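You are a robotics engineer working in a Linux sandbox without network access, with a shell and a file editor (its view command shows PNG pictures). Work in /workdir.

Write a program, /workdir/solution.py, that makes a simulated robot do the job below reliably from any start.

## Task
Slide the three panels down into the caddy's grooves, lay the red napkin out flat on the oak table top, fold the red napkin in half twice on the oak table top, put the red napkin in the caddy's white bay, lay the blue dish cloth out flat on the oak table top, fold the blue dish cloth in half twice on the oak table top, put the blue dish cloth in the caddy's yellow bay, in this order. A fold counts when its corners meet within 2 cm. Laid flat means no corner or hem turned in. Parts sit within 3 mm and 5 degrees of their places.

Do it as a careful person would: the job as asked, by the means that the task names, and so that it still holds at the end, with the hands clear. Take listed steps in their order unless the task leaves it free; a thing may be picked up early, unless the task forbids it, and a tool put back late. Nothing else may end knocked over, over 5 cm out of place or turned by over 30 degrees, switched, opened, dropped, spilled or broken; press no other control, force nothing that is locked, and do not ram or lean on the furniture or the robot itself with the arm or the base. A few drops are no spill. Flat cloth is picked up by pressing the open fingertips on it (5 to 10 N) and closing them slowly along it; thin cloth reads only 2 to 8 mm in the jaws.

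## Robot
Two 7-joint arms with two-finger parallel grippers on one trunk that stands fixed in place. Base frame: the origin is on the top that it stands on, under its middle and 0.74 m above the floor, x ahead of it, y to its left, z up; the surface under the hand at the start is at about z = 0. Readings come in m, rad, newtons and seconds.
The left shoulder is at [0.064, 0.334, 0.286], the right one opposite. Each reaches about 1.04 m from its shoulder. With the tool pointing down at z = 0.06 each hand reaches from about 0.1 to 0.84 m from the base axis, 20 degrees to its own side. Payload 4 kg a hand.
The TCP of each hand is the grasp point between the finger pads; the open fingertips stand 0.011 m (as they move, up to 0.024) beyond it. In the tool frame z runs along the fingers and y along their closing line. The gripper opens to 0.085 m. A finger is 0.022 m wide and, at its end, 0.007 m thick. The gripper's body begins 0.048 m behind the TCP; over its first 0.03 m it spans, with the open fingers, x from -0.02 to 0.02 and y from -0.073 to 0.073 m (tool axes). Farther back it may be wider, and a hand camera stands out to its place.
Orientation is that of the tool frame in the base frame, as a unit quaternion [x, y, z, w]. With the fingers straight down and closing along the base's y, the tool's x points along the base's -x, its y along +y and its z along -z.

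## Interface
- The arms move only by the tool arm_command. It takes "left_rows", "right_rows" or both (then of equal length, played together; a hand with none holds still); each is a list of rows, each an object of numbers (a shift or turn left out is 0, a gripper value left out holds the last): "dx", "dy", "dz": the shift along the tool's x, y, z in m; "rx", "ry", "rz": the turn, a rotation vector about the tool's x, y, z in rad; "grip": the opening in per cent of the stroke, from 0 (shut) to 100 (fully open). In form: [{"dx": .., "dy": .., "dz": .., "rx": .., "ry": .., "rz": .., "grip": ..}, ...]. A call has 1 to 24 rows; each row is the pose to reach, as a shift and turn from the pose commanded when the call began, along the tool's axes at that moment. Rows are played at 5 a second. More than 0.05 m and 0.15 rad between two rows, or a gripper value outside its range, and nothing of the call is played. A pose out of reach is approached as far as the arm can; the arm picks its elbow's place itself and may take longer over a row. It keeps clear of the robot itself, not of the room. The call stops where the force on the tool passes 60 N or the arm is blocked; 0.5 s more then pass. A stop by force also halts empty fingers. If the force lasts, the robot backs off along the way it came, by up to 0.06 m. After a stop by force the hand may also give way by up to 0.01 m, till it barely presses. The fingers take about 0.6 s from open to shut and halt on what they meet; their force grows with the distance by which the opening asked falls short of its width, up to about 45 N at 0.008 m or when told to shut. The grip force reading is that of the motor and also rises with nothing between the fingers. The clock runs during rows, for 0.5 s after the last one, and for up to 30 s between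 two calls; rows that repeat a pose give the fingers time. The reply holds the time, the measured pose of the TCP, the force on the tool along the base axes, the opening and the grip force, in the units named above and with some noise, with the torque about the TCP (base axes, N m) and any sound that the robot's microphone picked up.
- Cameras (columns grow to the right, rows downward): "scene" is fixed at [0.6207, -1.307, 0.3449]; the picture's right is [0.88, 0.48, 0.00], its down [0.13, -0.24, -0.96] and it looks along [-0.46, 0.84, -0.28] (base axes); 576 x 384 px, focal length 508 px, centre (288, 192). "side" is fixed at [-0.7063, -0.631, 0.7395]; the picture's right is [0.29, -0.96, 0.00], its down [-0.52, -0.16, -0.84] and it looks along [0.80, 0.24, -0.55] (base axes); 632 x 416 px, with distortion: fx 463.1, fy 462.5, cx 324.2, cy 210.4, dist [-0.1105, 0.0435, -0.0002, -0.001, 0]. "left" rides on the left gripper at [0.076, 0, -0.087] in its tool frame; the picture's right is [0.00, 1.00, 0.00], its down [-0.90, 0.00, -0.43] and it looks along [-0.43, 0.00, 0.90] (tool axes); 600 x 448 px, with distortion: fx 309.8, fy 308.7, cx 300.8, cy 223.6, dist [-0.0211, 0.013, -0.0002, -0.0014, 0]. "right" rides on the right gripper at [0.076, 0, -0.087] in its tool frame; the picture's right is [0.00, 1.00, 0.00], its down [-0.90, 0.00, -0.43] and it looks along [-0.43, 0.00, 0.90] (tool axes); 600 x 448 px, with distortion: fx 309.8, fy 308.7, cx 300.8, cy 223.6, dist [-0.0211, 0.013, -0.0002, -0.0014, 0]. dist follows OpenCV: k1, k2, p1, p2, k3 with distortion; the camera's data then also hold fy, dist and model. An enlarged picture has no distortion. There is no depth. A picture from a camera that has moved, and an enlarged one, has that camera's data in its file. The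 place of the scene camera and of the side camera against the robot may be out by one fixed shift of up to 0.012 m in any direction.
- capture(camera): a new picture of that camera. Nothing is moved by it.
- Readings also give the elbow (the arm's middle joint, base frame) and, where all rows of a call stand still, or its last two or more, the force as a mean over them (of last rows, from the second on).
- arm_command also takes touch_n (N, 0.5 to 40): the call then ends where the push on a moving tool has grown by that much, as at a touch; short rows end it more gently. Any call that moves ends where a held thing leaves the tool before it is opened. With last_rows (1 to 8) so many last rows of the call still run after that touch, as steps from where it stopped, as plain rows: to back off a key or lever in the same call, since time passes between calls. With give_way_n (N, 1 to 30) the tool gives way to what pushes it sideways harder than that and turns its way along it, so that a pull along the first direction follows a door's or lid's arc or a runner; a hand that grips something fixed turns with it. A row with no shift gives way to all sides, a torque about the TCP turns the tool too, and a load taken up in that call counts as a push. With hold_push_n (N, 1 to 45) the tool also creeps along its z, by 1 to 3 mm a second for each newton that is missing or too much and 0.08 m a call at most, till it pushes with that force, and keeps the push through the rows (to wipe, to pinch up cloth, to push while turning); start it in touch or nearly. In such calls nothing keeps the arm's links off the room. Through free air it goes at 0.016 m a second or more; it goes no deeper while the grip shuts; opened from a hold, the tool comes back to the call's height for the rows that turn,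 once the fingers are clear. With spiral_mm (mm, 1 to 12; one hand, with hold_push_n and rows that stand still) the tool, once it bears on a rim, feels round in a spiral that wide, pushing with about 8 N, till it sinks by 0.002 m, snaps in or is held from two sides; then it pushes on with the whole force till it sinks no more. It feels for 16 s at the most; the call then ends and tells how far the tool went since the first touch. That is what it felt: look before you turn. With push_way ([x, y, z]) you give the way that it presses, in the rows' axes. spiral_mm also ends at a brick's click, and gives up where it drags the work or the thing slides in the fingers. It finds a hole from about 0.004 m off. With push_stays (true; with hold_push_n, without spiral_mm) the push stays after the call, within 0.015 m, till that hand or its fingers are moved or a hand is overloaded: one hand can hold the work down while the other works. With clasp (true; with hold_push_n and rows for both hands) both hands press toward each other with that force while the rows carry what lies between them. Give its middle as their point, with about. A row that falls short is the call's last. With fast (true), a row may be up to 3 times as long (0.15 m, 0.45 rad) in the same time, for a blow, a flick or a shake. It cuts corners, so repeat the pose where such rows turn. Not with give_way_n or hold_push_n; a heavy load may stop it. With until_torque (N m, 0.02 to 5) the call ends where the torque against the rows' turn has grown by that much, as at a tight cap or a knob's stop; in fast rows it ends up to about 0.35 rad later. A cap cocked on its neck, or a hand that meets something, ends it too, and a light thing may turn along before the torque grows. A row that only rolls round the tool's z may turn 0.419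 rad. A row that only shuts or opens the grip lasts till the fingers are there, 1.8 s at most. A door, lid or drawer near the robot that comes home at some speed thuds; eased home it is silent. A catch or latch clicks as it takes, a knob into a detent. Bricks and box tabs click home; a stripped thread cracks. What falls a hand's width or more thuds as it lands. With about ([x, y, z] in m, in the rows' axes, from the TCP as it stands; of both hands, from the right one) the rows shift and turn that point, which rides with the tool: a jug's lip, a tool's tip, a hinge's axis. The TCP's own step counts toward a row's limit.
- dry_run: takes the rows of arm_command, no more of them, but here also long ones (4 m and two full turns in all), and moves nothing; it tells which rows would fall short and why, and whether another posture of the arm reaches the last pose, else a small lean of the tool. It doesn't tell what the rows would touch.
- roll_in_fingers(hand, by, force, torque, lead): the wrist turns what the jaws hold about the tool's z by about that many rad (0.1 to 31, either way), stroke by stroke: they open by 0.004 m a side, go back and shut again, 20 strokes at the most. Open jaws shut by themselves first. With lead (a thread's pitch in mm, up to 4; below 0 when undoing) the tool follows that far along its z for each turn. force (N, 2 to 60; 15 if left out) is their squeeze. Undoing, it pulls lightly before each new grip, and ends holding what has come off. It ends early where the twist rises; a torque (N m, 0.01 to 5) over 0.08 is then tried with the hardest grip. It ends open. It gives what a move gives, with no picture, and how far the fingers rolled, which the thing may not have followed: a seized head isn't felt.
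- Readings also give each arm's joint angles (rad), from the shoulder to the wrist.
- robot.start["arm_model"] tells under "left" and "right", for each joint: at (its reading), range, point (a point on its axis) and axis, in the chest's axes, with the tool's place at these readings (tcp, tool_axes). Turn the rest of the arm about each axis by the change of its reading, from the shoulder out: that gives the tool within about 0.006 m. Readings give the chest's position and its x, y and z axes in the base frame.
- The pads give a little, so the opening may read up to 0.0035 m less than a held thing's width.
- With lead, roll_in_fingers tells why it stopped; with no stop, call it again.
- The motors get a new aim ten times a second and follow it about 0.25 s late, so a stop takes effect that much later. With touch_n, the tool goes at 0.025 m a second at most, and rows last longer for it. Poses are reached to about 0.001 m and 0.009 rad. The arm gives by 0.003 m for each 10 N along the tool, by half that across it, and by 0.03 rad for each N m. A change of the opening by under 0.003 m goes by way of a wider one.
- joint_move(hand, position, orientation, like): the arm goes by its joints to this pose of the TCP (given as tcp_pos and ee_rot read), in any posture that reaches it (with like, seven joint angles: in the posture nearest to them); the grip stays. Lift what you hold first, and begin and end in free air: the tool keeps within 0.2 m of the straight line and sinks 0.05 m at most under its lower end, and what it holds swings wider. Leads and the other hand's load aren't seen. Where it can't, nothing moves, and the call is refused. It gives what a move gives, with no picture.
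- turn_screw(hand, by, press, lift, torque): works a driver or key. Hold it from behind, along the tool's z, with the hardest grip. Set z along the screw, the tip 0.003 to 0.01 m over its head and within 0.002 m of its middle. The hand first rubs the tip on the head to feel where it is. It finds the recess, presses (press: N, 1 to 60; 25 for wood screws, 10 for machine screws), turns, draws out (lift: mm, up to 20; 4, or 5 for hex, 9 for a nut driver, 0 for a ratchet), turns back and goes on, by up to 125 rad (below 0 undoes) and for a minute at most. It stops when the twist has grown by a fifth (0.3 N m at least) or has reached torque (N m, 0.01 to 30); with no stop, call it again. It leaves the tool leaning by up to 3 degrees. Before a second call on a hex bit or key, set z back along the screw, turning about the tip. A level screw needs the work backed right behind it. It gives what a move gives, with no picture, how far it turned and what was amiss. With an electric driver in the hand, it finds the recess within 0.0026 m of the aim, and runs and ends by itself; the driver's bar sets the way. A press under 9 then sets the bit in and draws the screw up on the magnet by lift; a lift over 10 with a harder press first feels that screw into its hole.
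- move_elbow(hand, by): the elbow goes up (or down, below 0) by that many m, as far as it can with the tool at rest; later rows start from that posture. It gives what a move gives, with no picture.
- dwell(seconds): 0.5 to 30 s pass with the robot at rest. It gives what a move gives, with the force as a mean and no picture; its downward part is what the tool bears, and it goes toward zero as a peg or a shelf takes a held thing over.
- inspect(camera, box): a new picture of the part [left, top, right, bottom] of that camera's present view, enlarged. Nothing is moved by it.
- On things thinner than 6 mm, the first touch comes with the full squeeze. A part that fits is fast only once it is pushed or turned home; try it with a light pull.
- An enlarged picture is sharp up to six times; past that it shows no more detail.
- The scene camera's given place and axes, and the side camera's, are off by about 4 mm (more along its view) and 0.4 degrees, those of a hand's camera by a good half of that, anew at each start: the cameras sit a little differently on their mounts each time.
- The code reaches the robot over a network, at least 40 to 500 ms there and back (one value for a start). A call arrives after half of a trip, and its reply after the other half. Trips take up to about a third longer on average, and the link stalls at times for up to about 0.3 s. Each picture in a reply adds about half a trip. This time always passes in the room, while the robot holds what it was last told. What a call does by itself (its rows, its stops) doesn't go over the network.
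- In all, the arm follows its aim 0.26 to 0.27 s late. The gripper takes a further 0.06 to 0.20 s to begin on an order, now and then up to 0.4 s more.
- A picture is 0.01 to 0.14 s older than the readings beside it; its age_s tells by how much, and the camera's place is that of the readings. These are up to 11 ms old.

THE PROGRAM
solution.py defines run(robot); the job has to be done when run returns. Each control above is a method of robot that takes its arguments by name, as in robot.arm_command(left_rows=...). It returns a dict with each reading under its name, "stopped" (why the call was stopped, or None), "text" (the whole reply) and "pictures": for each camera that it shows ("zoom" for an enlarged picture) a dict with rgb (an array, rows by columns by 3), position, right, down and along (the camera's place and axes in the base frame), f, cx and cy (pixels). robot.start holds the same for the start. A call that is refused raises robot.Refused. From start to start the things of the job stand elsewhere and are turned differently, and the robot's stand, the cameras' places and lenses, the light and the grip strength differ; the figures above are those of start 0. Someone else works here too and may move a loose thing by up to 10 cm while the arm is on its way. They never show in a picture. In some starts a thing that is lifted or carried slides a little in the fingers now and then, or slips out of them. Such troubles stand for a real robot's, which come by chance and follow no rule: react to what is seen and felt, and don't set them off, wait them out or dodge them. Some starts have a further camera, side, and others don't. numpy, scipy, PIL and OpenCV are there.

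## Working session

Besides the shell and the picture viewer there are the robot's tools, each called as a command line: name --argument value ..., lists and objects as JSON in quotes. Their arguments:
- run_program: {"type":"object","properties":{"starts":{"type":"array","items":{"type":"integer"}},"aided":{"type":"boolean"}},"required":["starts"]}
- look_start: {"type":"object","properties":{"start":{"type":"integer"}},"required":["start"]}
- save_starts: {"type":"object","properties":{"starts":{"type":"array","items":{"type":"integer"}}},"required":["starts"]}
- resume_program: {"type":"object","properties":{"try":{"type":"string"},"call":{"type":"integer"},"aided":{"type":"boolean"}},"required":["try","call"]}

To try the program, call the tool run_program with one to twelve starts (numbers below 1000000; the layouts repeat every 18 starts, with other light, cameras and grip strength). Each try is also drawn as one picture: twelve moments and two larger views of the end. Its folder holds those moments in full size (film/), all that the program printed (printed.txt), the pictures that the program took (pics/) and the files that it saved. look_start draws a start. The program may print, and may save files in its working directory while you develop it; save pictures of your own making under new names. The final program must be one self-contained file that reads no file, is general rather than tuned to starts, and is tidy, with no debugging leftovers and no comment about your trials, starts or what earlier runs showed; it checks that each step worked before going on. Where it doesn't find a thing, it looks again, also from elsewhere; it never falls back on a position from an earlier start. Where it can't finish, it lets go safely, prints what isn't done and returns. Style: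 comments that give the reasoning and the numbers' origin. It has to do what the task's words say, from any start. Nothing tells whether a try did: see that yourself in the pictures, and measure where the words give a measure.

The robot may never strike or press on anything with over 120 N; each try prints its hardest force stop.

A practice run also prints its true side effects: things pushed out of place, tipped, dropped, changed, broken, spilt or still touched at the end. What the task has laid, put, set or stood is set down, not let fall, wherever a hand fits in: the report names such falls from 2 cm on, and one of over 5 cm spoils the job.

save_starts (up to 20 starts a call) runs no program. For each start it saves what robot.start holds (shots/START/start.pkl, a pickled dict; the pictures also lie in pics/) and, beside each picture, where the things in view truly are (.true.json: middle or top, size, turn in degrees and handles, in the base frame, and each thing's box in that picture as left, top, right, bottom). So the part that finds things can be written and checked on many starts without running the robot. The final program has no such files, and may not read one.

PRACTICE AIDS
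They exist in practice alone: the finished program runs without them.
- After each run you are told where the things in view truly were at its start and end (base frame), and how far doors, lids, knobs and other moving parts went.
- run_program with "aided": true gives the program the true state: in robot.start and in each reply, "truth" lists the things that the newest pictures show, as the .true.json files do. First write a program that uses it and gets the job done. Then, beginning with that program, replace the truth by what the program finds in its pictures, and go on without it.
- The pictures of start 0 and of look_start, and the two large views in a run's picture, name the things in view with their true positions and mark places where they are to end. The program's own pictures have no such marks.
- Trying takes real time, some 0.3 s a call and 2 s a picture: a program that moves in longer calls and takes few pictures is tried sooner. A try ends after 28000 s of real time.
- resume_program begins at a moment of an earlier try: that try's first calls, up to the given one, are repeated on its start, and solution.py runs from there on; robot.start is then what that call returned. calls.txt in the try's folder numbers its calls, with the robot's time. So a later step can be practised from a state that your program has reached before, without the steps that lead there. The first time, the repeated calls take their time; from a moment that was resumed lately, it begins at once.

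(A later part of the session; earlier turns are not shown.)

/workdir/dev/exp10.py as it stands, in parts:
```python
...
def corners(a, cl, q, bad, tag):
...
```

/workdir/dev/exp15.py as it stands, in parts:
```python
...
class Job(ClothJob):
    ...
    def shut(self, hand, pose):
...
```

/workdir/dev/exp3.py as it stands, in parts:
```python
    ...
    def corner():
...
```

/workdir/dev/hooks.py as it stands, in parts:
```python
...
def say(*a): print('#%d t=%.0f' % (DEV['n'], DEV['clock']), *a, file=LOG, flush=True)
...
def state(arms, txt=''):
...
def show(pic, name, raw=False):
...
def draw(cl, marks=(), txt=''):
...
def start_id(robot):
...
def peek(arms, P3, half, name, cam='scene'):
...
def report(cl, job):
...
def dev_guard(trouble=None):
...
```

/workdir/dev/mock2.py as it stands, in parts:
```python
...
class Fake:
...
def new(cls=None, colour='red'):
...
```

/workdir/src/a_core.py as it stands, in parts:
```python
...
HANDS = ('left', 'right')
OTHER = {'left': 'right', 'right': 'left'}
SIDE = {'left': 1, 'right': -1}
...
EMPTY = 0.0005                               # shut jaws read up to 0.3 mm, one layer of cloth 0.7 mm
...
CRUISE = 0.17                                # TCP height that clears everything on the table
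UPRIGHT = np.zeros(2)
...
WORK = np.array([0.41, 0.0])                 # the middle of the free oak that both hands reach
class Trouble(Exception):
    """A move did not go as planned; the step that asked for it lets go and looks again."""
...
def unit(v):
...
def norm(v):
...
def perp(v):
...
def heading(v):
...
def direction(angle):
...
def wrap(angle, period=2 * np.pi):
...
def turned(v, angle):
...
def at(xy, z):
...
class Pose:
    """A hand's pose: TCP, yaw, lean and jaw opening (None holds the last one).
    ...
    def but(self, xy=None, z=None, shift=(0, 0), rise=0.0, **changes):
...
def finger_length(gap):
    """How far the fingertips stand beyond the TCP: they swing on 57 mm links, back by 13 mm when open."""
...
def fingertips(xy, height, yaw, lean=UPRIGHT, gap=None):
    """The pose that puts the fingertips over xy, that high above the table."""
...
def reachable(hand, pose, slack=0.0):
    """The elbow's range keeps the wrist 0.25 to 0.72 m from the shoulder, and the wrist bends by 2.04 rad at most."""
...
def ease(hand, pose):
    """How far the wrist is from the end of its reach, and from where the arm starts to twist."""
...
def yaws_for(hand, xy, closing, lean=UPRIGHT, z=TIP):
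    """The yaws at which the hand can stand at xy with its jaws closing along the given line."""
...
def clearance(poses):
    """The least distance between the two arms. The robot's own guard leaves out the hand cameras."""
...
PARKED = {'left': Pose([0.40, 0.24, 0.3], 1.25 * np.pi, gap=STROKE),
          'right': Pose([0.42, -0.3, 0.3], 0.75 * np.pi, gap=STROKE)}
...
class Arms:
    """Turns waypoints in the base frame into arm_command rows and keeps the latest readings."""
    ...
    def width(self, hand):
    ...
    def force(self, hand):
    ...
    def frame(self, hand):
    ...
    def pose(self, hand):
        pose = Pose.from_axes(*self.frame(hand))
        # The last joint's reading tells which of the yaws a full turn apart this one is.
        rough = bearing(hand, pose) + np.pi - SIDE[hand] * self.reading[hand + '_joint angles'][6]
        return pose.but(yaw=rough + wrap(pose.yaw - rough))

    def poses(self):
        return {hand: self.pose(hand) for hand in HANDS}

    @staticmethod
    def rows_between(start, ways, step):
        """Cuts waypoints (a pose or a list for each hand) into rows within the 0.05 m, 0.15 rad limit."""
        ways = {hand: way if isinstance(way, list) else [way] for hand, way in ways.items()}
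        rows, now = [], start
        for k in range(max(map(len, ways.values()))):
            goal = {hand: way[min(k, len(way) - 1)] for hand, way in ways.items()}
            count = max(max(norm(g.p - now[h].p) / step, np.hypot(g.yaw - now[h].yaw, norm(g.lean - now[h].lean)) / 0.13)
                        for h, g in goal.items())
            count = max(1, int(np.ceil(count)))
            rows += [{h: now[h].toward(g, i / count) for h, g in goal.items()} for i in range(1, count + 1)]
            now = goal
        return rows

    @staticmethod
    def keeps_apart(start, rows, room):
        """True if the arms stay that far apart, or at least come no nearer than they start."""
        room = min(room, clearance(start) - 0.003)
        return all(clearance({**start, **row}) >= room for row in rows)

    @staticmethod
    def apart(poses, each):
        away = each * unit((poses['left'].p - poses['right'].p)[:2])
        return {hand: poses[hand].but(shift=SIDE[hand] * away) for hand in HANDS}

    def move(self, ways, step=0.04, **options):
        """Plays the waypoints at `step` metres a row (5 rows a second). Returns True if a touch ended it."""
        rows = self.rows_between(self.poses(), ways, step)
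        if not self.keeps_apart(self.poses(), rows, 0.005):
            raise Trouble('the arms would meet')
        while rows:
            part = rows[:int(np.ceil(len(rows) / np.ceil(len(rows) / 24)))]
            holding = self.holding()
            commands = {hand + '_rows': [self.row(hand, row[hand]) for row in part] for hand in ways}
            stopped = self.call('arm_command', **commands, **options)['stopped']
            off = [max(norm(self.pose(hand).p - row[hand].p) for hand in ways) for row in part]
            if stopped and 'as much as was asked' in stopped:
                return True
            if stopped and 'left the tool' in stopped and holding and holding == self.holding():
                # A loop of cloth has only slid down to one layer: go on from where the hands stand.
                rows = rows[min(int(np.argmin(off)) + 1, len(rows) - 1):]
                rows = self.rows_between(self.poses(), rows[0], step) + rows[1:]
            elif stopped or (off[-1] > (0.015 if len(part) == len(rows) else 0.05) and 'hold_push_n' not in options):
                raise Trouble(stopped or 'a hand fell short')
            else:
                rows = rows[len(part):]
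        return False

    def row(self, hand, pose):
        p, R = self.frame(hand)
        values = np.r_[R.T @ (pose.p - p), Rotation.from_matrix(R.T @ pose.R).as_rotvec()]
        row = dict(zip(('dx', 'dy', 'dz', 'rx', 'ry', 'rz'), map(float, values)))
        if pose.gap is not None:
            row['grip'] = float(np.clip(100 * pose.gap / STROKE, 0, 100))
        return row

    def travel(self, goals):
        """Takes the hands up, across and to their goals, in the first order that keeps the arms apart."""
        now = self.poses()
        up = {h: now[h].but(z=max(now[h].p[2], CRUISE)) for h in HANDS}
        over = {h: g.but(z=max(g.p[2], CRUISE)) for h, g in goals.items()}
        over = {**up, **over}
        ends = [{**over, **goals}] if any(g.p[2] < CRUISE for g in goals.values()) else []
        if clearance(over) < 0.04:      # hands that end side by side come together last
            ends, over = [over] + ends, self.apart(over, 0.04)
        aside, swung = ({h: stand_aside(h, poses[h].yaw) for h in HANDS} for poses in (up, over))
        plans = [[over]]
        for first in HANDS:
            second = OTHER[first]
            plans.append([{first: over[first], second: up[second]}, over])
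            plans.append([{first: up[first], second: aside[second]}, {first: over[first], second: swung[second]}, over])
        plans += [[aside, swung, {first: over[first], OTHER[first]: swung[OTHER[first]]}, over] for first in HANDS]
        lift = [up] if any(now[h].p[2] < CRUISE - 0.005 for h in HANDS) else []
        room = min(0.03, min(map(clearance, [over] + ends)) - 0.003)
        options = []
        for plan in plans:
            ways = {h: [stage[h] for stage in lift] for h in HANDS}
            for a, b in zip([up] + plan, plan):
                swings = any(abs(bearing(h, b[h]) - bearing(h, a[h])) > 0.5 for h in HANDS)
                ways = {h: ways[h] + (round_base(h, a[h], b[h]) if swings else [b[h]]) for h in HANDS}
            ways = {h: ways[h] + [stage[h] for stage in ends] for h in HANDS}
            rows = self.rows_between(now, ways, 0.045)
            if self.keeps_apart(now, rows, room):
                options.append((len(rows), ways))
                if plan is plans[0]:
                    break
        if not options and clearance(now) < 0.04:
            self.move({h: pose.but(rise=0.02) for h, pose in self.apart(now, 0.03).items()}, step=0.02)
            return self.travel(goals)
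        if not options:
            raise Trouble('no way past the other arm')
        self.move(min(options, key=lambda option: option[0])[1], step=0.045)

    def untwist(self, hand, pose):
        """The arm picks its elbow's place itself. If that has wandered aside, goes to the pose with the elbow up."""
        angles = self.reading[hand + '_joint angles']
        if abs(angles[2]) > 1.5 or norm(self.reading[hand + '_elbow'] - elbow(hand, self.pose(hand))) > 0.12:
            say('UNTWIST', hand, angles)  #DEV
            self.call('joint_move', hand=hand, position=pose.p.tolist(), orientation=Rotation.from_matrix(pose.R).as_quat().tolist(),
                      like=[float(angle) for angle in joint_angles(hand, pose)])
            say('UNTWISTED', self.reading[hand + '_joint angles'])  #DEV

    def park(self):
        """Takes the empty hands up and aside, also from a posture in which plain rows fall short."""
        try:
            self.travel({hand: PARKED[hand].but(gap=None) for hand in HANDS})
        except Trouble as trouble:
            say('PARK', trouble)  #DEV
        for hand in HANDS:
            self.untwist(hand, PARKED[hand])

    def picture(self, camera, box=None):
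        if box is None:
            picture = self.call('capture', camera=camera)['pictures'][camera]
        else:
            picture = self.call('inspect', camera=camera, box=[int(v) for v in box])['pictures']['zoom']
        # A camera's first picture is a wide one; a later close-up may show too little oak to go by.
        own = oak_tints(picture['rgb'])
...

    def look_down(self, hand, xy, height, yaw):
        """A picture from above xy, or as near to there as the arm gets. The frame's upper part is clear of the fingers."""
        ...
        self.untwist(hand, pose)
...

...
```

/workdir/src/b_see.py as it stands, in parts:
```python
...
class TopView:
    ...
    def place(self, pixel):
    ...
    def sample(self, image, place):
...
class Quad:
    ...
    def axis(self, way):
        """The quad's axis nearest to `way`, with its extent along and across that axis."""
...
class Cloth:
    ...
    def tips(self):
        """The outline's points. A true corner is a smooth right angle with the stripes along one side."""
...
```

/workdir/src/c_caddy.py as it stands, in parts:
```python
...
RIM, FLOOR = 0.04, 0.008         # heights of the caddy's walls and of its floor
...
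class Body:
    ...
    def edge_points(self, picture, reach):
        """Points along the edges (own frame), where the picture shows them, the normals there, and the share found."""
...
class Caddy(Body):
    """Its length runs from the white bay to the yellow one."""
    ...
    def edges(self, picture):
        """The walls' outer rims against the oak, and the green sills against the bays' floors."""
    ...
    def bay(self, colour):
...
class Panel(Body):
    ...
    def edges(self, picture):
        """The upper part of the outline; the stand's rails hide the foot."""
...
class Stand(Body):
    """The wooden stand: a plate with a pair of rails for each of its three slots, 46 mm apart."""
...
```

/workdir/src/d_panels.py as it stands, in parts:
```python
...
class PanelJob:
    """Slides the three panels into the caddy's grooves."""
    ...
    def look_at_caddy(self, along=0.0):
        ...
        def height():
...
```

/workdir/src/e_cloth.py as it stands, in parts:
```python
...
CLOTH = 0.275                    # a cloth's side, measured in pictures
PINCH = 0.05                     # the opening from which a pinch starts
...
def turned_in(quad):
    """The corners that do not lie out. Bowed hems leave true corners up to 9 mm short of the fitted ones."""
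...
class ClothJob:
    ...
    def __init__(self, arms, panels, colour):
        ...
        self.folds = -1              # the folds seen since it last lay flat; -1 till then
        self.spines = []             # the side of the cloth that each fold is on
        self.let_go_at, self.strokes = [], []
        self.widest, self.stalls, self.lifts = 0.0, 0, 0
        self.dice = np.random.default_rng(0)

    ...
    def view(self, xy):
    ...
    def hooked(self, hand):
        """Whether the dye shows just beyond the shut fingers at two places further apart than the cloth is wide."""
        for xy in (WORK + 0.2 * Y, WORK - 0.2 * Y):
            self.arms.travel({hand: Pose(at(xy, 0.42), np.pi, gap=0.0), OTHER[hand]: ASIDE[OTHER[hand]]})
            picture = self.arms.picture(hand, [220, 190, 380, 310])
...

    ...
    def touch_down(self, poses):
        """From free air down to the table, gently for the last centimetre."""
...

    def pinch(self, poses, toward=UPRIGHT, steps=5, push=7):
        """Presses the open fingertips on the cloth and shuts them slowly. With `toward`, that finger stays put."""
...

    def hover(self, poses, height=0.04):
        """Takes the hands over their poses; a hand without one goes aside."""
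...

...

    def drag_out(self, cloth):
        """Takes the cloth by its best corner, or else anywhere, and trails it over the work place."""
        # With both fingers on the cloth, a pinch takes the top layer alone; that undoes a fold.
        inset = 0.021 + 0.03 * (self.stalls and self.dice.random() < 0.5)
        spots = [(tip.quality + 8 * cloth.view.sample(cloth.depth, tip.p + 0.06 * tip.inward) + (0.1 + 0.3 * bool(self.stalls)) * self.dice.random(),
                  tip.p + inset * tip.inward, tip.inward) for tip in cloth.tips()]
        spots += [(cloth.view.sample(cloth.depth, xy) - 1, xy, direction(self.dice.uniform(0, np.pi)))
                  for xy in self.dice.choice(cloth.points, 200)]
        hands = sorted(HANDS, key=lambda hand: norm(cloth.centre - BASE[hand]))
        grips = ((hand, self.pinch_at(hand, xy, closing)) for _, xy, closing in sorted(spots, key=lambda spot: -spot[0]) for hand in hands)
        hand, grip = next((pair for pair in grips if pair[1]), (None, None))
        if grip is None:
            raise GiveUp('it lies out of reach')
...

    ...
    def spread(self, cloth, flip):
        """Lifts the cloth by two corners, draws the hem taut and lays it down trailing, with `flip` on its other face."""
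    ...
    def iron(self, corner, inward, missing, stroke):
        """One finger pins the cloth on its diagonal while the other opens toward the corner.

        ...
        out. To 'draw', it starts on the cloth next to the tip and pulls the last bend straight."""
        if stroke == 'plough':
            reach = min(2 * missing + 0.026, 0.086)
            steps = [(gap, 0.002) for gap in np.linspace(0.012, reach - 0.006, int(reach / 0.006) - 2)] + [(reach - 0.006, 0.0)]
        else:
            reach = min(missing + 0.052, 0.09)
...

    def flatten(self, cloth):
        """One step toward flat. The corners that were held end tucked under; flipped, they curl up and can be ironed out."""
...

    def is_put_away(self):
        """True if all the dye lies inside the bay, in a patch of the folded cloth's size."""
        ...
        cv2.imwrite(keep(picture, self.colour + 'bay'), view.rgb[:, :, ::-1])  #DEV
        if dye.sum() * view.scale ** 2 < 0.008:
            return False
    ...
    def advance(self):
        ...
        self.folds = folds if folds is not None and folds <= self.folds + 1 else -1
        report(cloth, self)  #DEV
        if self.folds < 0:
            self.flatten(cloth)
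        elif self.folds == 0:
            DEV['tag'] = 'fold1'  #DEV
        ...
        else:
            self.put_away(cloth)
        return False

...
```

```bash
cd /workdir && cp src/e_cloth.py dev/e_cloth_020.py && python3 - <<'E'
s=open('src/e_cloth.py').read()
def between(a,b,new):
    global s
    i=s.index(a); j=s.index(b,i); s=s[:i]+new+s[j:]
s=s.replace("for xy in (WORK + 0.2 * Y, WORK - 0.2 * Y):","for xy in (WORK + 0.24 * SIDE[hand] * Y, WORK - 0.1 * (X + SIDE[hand] * Y)):").replace("Pose(at(xy, 0.42), np.pi, gap=0.0)","Pose(at(xy, 0.36), np.pi, gap=0.0)")
between("    def pinch(self","    def hover(",'''    def shut(self, poses, rise=0.0, **options):
        """Shuts the jaws slowly from the poses' openings, with the fingertips kept at their height."""
        now = self.arms.poses()
        self.arms.move({h: [fingertips(self.arms.tips(h), self.arms.tips(h)[2] + rise, now[h].yaw, now[h].lean, p.gap * f)
                            for f in (1, *np.linspace(1, 0, 8), 0)] for h, p in poses.items()}, **options)
        state(self.arms, 'pinched')  #DEV
        if any(self.arms.width(hand) < EMPTY for hand in poses):
            raise Trouble('a pinch missed')

    def pinch(self, poses):
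        """Presses the open fingertips on the cloth and shuts them along it."""
        self.touch_down(poses)
        self.shut(poses, hold_push_n=7)

''')
between("    def drag_out(self","        hands = sorted(HANDS",'''    def drag_out(self, cloth):
        """Takes the cloth by a corner, or else anywhere, and trails it over the work place.

        The tip that hung lowest, and so lies farthest from where the cloth was let go, is a true corner."""
        # With both fingers on the cloth, a pinch takes the top layer alone; that undoes a fold.
        inset = 0.021 + 0.013 * (bool(self.let_go_at) and self.dice.random() < 0.5)
        spots = [(tip.quality + (12 * min(norm(tip.p - p) for p in self.let_go_at) + 0.3 * self.dice.random() if self.let_go_at else
                                 8 * cloth.view.sample(cloth.depth, tip.p + 0.06 * tip.inward) + 0.1 * self.dice.random()),
                  tip.p + inset * tip.inward, tip.inward) for tip in cloth.tips()]
        spots += [(cloth.view.sample(cloth.depth, xy) - 1, xy, direction(self.dice.uniform(0, np.pi)))
                  for xy in self.dice.choice(cloth.points, 200)]
''')
between("    def flatten(self","    def is_put_away",'''    @staticmethod
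    def faults(quad, stroke):
        """Where that stroke is due: for each place the hem's true position, the way in, and how much is missing."""
        if stroke != 'hems':
            return [(quad.corners[i], quad.inward[i], quad.missing[i]) for i in turned_in(quad)]
        # The outline doesn't tell which of two opposite hems is turned in, and a stroke at the wrong one does no harm.
        faults = []
        for i, share in product(range(4), (0.5, 0.07, 0.93)):
            short = CLOTH - (1 - share) * quad.sides[i - 1] - share * quad.sides[(i + 1) % 4]
            inward = perp(unit(quad.edges[i]))
            faults += [(quad.corners[i] + share * quad.edges[i] - short * inward, inward, short)] * int(short > 0.016)
        return faults

    def flatten(self, cloth):
        """One step toward flat. The corners that were held end tucked under; flipped, they curl up and can be ironed out."""
        quad, strokes, self.strokes = cloth.quad(), self.strokes, []
        wide = quad is not None and cloth.area > 0.8 * CLOTH ** 2 and quad.sides.min() > 0.225 and quad.missing.max() < 0.05
        for k, stroke in enumerate(strokes if wide else []):
            if self.faults(quad, stroke):
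                DEV['tag'] = stroke  #DEV
                for fault in self.faults(quad, stroke):
                    self.iron(*fault, stroke)
                self.strokes = strokes[k + 1:]
                return
        self.stalls = 0 if wide or cloth.area > self.widest + 0.004 else self.stalls + 1
        self.widest = cloth.area if wide or self.stalls == 2 else max(self.widest, cloth.area)
        if norm(cloth.centre - WORK) > 0.2 or self.stalls == 2:
            DEV['tag'] = 'drag'  #DEV
            self.drag_out(cloth)
            self.widest = 0.0
        else:
            flip = wide and (cloth.area > 0.88 * CLOTH ** 2 or self.was_wide)
            DEV['tag'] = 'flip' if flip else 'spread'  #DEV
            self.spread(cloth, flip)
            self.strokes = ['hems', 'plough', 'draw', 'plough', 'draw'] * flip
        self.was_wide = wide

    # Folding

    @staticmethod
    def plan_fold(quad, line, insets, splay, way):
        """Both hands on the fold line, that far in from its two ends, and their path: (merit, grips, lifts, lays) or None.

        Close together, the hands must splay, that is lean apart."""
        line, breadth, length = quad.axis(line)
        top, offsets = length / 2 + 0.025, {1: breadth / 2 - insets[0], -1: breadth / 2 - insets[1]}
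        plans = []
        for end in (1, -1):      # the end that the left hand takes
            out = {h: end * SIDE[h] * line for h in HANDS}
            arm = {h: offsets[end * SIDE[h]] * out[h] for h in HANDS}
            for yaws in product(*(yaws_for(h, quad.centre + arm[h], perp(line), splay * out[h]) for h in HANDS)):
                yaw = dict(zip(HANDS, yaws))

                def hands(centre, z, turn=0.0, lean=UPRIGHT, gap=None):
                    return {h: fingertips(centre + turned(arm[h], turn), z, yaw[h] + turn, splay * turned(out[h], turn) + lean, gap) for h in HANDS}
                grips, start = hands(quad.centre, 0, gap=PINCH), WORK - 0.13 * way
                turn = wrap(heading(way) - heading(perp(line)), np.pi)
                lifts = [hands(quad.centre + f * (start - quad.centre), top, f * turn) for f in np.linspace(0, 1, 7)]
                lays = [hands(start + x * way, z, turn, lean * way) for x, z, lean in ((0.01, top - 0.03, 0), (0.14, 0.019, 0.5), (0.17, 0.013, 0.5))]
                stages = [grips] + lifts[::3] + lays
                room = min(map(clearance, stages))
                if room > 0.012 and all(reachable(h, stage[h]) for stage in stages for h in HANDS):
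                    margin = min(ease(h, stage[h]) for stage in stages for h in HANDS)
                    plans.append((min(room, 0.04) + min(margin, 0.06) - 0.015 * abs(turn), grips, lifts, lays))
        return max(plans, key=lambda plan: plan[0], default=None)

    def pinch_both_layers(self, grips, first):
        """A pinch takes the top layer alone, except at the first fold, where the two are one.

        So the hand there goes first and raises a tent. The other shuts round the tent's ridge without pressing."""
        arms, second = self.arms, OTHER[first]
        out = unit((grips[first].p - grips[second].p)[:2])
        foot = grips[second].p + finger_length(PINCH) * grips[second].R[:, 2]
        around = fingertips(foot, 0, grips[second].yaw, grips[second].lean - self.alpha * out, 0.06)
        self.hover({first: grips[first], second: around})
        arms.move({first: grips[first].but(rise=0.011), second: around.but(rise=0.014)}, step=0.02)
        self.pinch({first: grips[first]})
        span = norm((arms.tips(first) - foot)[:2])
        arms.move({first: [fingertips(foot[:2] + np.sqrt(span ** 2 - z ** 2) * out, z, grips[first].yaw, grips[first].lean)
                           for z in (0.017, 0.034, 0.05)]}, step=0.01)
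        if self.touch:
            self.touch_down({second: around.but(rise=0.003)})
            say('touched %.4f' % arms.tips(second)[2], np.round(arms.force(second), 1))  #DEV
            self.shut({second: around}, 0.0015)
        else:
            arms.move({second: around.but(rise=0.0022 + 0.011 * np.sin(norm(around.lean)))}, step=0.01)
            self.shut({second: around})

    def fold(self, cloth):
        """Lifts the cloth by its fold line, so that the halves hang even, and lays it down trailing.

        The first fold comes to lie on the left and the second on the far side, so the hands work side by side after it."""
        arms, quad, way = self.arms, cloth.quad(), X if self.folds else Y
        plans = [self.plan_fold(quad, Y, (0.018, 0.042), 0.26, way)] if self.folds else \\
            [self.plan_fold(quad, line, (0.022, 0.022), 0.0, way) for line in (X, Y)]
        plan = max(filter(None, plans), key=lambda plan: plan[0], default=None)
        if plan is None:
            self.folds = -1
            return self.spread(cloth, False)
        _, grips, lifts, lays = plan
        draw(cloth, [(g.p[:2], perp(direction(g.yaw)), PINCH) for g in grips.values()])  #DEV
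        if self.folds:
            self.pinch_both_layers(grips, 'left')
        else:
            self.hover(grips)
            self.pinch(grips)
        arms.move({h: [stage[h] for stage in lifts] for h in HANDS}, step=0.03)
        state(arms, 'lifted'); peek(arms, (arms.tips('left') + arms.tips('right')) / 2 - [0, 0, 0.06], 0.17, 'zhang')  #DEV
        arms.move({h: [stage[h] for stage in lays] for h in HANDS}, step=0.02)
        # Opened a little, the rear finger tips the pinched ridge forward on its way out.
        arms.move({h: [pose.but(gap=0.013), pose.but(gap=0.021), pose.but(shift=0.035 * way, rise=0.03),
                       pose.but(shift=0.035 * way, z=CRUISE, lean=lifts[-1][h].lean)] for h, pose in lays[-1].items()}, step=0.02)
        self.let_go_at = [WORK + 0.07 * (Y + self.folds * X)]

    # Putting away

    def take_folded(self, cloth):
        """Leaves all four layers clamped in the right hand, at the middle of the second fold.

        No finger gets under cloth that lies flat, so the left hand first raises that fold by the end where all layers meet."""
        arms, quad = self.arms, cloth.quad()
        i = np.argmax(quad.edges @ Y)
        along, side = unit(quad.edges[i]), -perp(unit(quad.edges[i]))
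        spots = {'left': quad.corners[i] + quad.edges[i] - 0.016 * along - 0.019 * side,
                 'right': quad.corners[i] + quad.edges[i] / 2 - 0.004 * along - 0.002 * side}
        choices = [[fingertips(spots[h], 0, yaw, 0.33 * SIDE[h] * along, gap) for yaw in yaws_for(h, spots[h], side, 0.33 * SIDE[h] * along)]
                   for h, gap in zip(HANDS, (PINCH, 0.06))]
        grips = max((dict(zip(HANDS, pair)) for pair in product(*choices)), key=clearance, default=None)
        if grips is None or clearance(grips) < 0.012:
            self.folds = -1
            raise Trouble('the folded cloth lies out of reach')
        draw(cloth, [(spots[h], side, grips[h].gap) for h in HANDS])  #DEV
        self.hover(grips, 0.05)
        self.pinch({'left': grips['left']})
        arms.move({'left': arms.pose('left').but(rise=0.04, shift=0.006 * side)}, step=0.01)
        arms.move({'right': grips['right'].but(rise=0.009)}, step=0.01)
        self.shut({'right': grips['right']})
        arms.move({'right': arms.pose('right').but(rise=0.025)}, step=0.01)
        left = arms.pose('left')
        arms.move({'left': [left.but(gap=0.015), left.but(gap=0.025), left.but(shift=0.05 * along, rise=0.03),
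                            left.but(shift=0.16 * along, z=CRUISE)]}, step=0.02)
        arms.move({'right': arms.pose('right').but(z=0.22, lean=UPRIGHT)}, step=0.025)

    def put_away(self, cloth):
        """Carries the folded cloth to its bay and lays it in, trailing."""
        arms = self.arms

        def bay_pose(x, z):
            """Across the caddy and away from the arm's base, with the wrist tipped that way."""
            caddy = self.panels.caddy
            way = -perp(direction(wrap(caddy.yaw, np.pi)))
            return fingertips(caddy.bay(self.colour) + x * way, FLOOR + z, np.pi + wrap(caddy.yaw, np.pi), 0.42 * way)

        self.take_folded(cloth)
        peek(arms, arms.pose('right').p - [0, 0, 0.07], 0.13, 'zcarry')  #DEV
        arms.travel({'right': bay_pose(-0.06, 0.2), 'left': PARKED['left']})
        arms.move({'right': [bay_pose(-0.06, 0.2)] * 2})
        picture = arms.picture('right')
        show(picture, 'zhover', True); say('hover', self.panels.caddy.edge_points(picture, 4)[3])  #DEV
        if self.panels.caddy.edge_points(picture, 4)[3] < 0.3:
            self.panels.look_at_caddy()
            arms.travel({'right': bay_pose(-0.06, 0.2)})
        self.place = self.panels.caddy.bay(self.colour)
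        # The hem hangs 117 mm below the fingertips and lands first; the hand then comes down at 45 degrees.
        arms.move({'right': [bay_pose(-0.068, 0.142), bay_pose(-0.068, 0.12), bay_pose(0.035, 0.02), bay_pose(0.05, 0.014)]}, step=0.015)
        state(arms, 'in bay')  #DEV
        arms.move({'right': [bay_pose(0.05, 0.014).but(gap=gap) for gap in (0.015, 0.028, 0.028)] + [bay_pose(0.072, 0.04), bay_pose(0.072, 0.15)]}, step=0.02)

''')
s=s.replace("""        if stroke == 'plough':
            reach""","""        if stroke != 'draw':
            reach""")
s=s.replace("""            reach = min(2 * missing + 0.026, 0.086)
            steps = [(gap, 0.002) for gap in np.linspace(0.012, reach - 0.006, int(reach / 0.006) - 2)] + [(reach - 0.006, 0.0)]
""","""            reach = 2 * missing + 0.026
            last = min(reach - 0.006, 0.083)
            steps = [(gap, 0.002) for gap in np.linspace(0.012, last, int(last / 0.006) - 1)] + [(last, 0.0)]
""")
s=s.replace("""        self.spines = []             # the side of the cloth that each fold is on
""","")
s=s.replace("self.widest, self.stalls, self.lifts = 0.0, 0, 0","self.widest, self.stalls, self.lifts, self.was_wide = 0.0, 0, 0, False")
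between("        elif self.folds == 0:","        else:\n            self.put_away",'''        elif self.folds < 2:
            DEV['tag'] = 'fold%d' % (self.folds + 1)  #DEV
            self.fold(cloth)
''')
s=s.replace("""        report(cloth, self)  #DEV
""","""        report(cloth, self); dev_guard()  #DEV
        if 'fold' in cloth.name: peek(self.arms, at(cloth.centre - 0.05 * Y, 0), 0.13 if cloth.area < 0.03 else 0.19, 'zlow')  #DEV
""")
s=s.replace("""        if dye.sum() * view.scale ** 2 < 0.008:""","""        peek(self.arms, at(bay, FLOOR), 0.13, 'zbay', 'right')  #DEV
        if dye.sum() * view.scale ** 2 < 0.008:""")
open('src/e_cloth.py','w').write(s)
s=open('src/a_core.py').read()
s=s.replace("""    def poses(self):
""","""    def tips(self, hand):
        p, R = self.frame(hand)
        return p + finger_length(self.width(hand)) * R[:, 2]

    def poses(self):
""")
open('src/a_core.py','w').write(s)
E
cat > dev/exp16.py <<'E'

class Job(ClothJob):
    tries = 0
    def neat_folds(self, cloth):
        q = cloth.quad()
        if q is None: return None
        if self.folds >= 1 and cloth.area < 0.0225 and q.sides.max() < 0.162 and q.sides.min() > 0.118: return 2
        if self.folds >= 0 and 0.034 < cloth.area < 0.043 and q.sides.max() > 0.26 and np.sort(q.sides)[1] < 0.155: return 1
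        if neat_folds(cloth) == 0: return 0
        if cloth.area > 0.068 and q.missing.max() < 0.025 and q.sides.min() > 0.26 and q.bulge < 0.008:
            self.tries += 1
            if self.tries > 14: return 0
def run(robot):
    DEV['limit'] = 2700
    a = Arms(robot); panels = PanelJob(a); k = start_id(robot)
    panels.run(); say('PANELS DONE')
    for i, colour in enumerate(('red', 'blue')):
        job = Job(a, panels, colour); v = (k + i + k // 4) % 4; job.alpha, job.touch = 0.25 * (v % 2), v // 2; say('VARIANT', job.alpha, job.touch)
        try: job.run()
        except GiveUp as g: print(colour, g)
    a.park()
E
python3 dev/build.py dev/exp16.py && cat > dev/t23.py <<'E'
exec(open('/workdir/dev/mock2.py').read())
m.Caddy.edge_points = lambda *a: (0, 0, 0, 1)
for deg in (-40, -20, -8, 0, 8, 20, 40):
  for off in ((0, 0), (0.04, 0.03), (-0.04, -0.04)):
    a, job = new(m.Job, 'red' if deg < 0 else 'blue'); job.alpha, job.touch = 0.25, 1; c = m.WORK + off; job.spread = lambda *a: print('NOPLAN', end=' ')
    job.panels.caddy.bay = lambda colour: np.array([0.08, -0.53]) if colour == 'red' else np.array([0.3, -0.57])
    print(deg, off, end=' ')
    for folds, (p, q) in enumerate(((0.275, 0.275), (0.275, 0.137), (0.137, 0.137))):
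        t = a.reading['clock']; job.folds = folds
        try:
            (job.fold if folds < 2 else job.put_away)(Fake(np.radians(deg), p, q, c)); a.look_down('right', m.WORK, 0.6, np.pi); print('ok%.0f' % (a.reading['clock'] - t), end=' ')
        except m.Trouble as e: print('TROUBLE', e, end=' ')
    print()
E
python3 dev/t23.py 2>&1 | uniq | head -60
```

```text
1766 lines
-40 (0, 0) ok23 NOPLAN ok2 ok45 
-40 (0.04, 0.03) ok23 NOPLAN ok2 ok45 
-40 (-0.04, -0.04) ok23 NOPLAN ok2 ok45 
-20 (0, 0) ok24 ok34 ok44 
-20 (0.04, 0.03) ok24 ok35 ok45 
-20 (-0.04, -0.04) ok24 ok34 ok44 
-8 (0, 0) ok33 ok34 ok44 
-8 (0.04, 0.03) ok24 ok35 ok45 
-8 (-0.04, -0.04) ok37 ok34 ok44 
0 (0, 0) ok33 ok34 ok43 
0 (0.04, 0.03) ok33 ok34 ok43 
0 (-0.04, -0.04) ok33 ok34 ok43 
8 (0, 0) ok33 ok34 ok43 
8 (0.04, 0.03) ok34 ok34 ok43 
8 (-0.04, -0.04) ok33 ok34 ok43 
20 (0, 0) ok32 ok34 ok42 
20 (0.04, 0.03) ok34 ok35 ok42 
20 (-0.04, -0.04) ok32 ok34 ok42 
40 (0, 0) ok23 NOPLAN ok2 ok42 
40 (0.04, 0.03) ok23 ok35 ok42 
40 (-0.04, -0.04) ok22 NOPLAN ok2 TROUBLE the folded cloth lies out of reach 
```

```bash
cd /workdir && cat > dev/pre.txt <<'E'
def _r(self): self.caddy = Caddy([0.19, -0.545], 0.1); self.filled = {-1, 0, 1}; self.stand = Stand([0.08, -0.82], 0)
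PanelJob.run = _r
PanelJob.look_at_caddy = lambda s: None
E
R=runs/020_start2; PRE="$(cat dev/pre.txt)" timeout 300 python3 dev/mock.py 1 $R/p001*.pkl $R/p002*.pkl $R/p003*.pkl $R/p00[4-9]*.pkl $R/p01[0-2]*.pkl runs/020_start0/p00[2-8]*.pkl runs/020_start9/p004*.pkl runs/020_start9/p006*.pkl 2>&1 | grep -v pinched | cut -c1-130 | tail -32
```

```text
EXC TypeError: can't multiply sequence by non-int of type 'numpy.bool'
#0 t=0 PANELS DONE
#0 t=0 VARIANT 0.25 0
#10 t=18 RESULT 003_red folds -1 A631 s 276 240 251 237 m 16 9 -2 1 b 8 11 17 30 g3
#22 t=47 RESULT 004_redspread folds -1 A692 s 241 270 270 276 m -5 19 9 14 b 10 14 21 21 g3
#22 t=47 Traceback (most recent call last):
  File "/workdir/solution.py", line 1764, in run
    try: _run(robot)
         ~~~~^^^^^^^
  File "/workdir/solution.py", line 1758, in run
    try: job.run()
         ~~~~~~~^^
  File "/workdir/solution.py", line 1659, in run
    if self.advance():
       ~~~~~~~~~~~~^^
  File "/workdir/solution.py", line 1641, in advance
    self.flatten(cloth)
    ~~~~~~~~~~~~^^^^^^^
  File "/workdir/solution.py", line 1480, in flatten
    self.spread(cloth, flip)
    ~~~~~~~~~~~^^^^^^^^^^^^^
  File "/workdir/solution.py", line 1404, in spread
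    draw(cloth, [(g.p[:2], perp(direction(g.yaw)), PINCH) for g in grips.values()], 'flip' * flip)  #DEV
                                                                                    ~~~~~~~^~~~~~
TypeError: can't multiply sequence by non-int of type 'numpy.bool'

#22 t=47 END real=3
```

```bash
cd /workdir && sed -i 's/flip = wide and (cloth.area > 0.88 \* CLOTH \*\* 2 or self.was_wide)/flip = bool(wide and (cloth.area > 0.88 * CLOTH ** 2 or self.was_wide))/' src/e_cloth.py && python3 dev/build.py dev/exp16.py; R=runs/020_start2; PRE="$(cat dev/pre.txt)" timeout 300 python3 dev/mock.py 1 $R/p001*.pkl $R/p002*.pkl $R/p003*.pkl $R/p00[4-9]*.pkl $R/p01[0-2]*.pkl runs/020_start0/p00[2-8]*.pkl runs/020_start9/p004*.pkl runs/020_start9/p006*.pkl 2>&1 | grep -v pinched | cut -c1-130 | tail -32
```

```text
1766 lines
LOW left [0.28  0.119 0.011]
LOW left [0.28  0.119 0.011]
LOW right [ 0.27  -0.116  0.015]
LOW right [ 0.27  -0.116  0.014]
LOW right [ 0.27  -0.116  0.014]
LOW right [ 0.27  -0.116  0.014]
LOW right [ 0.525 -0.104  0.016]
LOW right [ 0.527 -0.106  0.013]
LOW right [ 0.527 -0.106  0.012]
LOW right [ 0.527 -0.106  0.012]
LOW right [ 0.527 -0.106  0.012]
#0 t=0 PANELS DONE
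#0 t=0 VARIANT 0.25 0
#10 t=18 RESULT 003_red folds -1 A631 s 276 240 251 237 m 16 9 -2 1 b 8 11 17 30 g3
#22 t=47 RESULT 004_redspread folds -1 A692 s 241 270 270 276 m -5 19 9 14 b 10 14 21 21 g3
#33 t=75 RESULT 005_redflip folds -1 A686 s 237 270 278 271 m 0 14 7 24 b 9 11 10 32 g3
#56 t=126 RESULT 006_redhems folds -1 A653 s 251 269 235 273 m 7 19 9 5 b 11 13 11 16 g2
#64 t=142 RESULT 007_redplough folds -1 A636 s 260 269 225 274 m 23 11 10 15 b 6 9 10 21 g4
#82 t=182 RESULT 008_reddraw folds -1 A646 s 249 273 231 272 m 6 21 10 6 b 9 11 13 20 g2
#90 t=198 RESULT 009_redplough folds -1 A630 s 239 273 238 270 m 13 16 9 22 b 15 11 11 27 g4
#108 t=238 RESULT 010_reddraw folds -1 A646 s 252 273 233 274 m 13 27 11 9 b 13 37 14 31 g3
#120 t=269 RESULT 011_redflip folds -1 A640 s 249 270 237 274 m 18 16 9 22 b 14 11 11 21 g2
#153 t=348 RESULT 012_redhems folds -1 A657 s 239 272 252 272 m 5 29 11 7 b 11 43 16 13 g2
#166 t=378 RESULT 013_redplough folds -1 A277 
#177 t=405 RESULT 014_redspread folds -1 A317 
#188 t=431 RESULT 015_reddrag folds -1 A187 
#199 t=454 RESULT 016_redspread folds -1 A243 
#210 t=479 RESULT 017_redspread folds -1 A243 
#226 t=513 RESULT 019_red folds -1 A236 
#237 t=536 RESULT 020_reddrag folds -1 A728 s 269 281 275 264 m -0 31 8 10 b 7 14 10 10 g3
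#248 t=564 RESULT 021_redflip folds -1 A377 s 137 277 136 275 m 1 3 -1 13 b 8 7 8 15 g2
```

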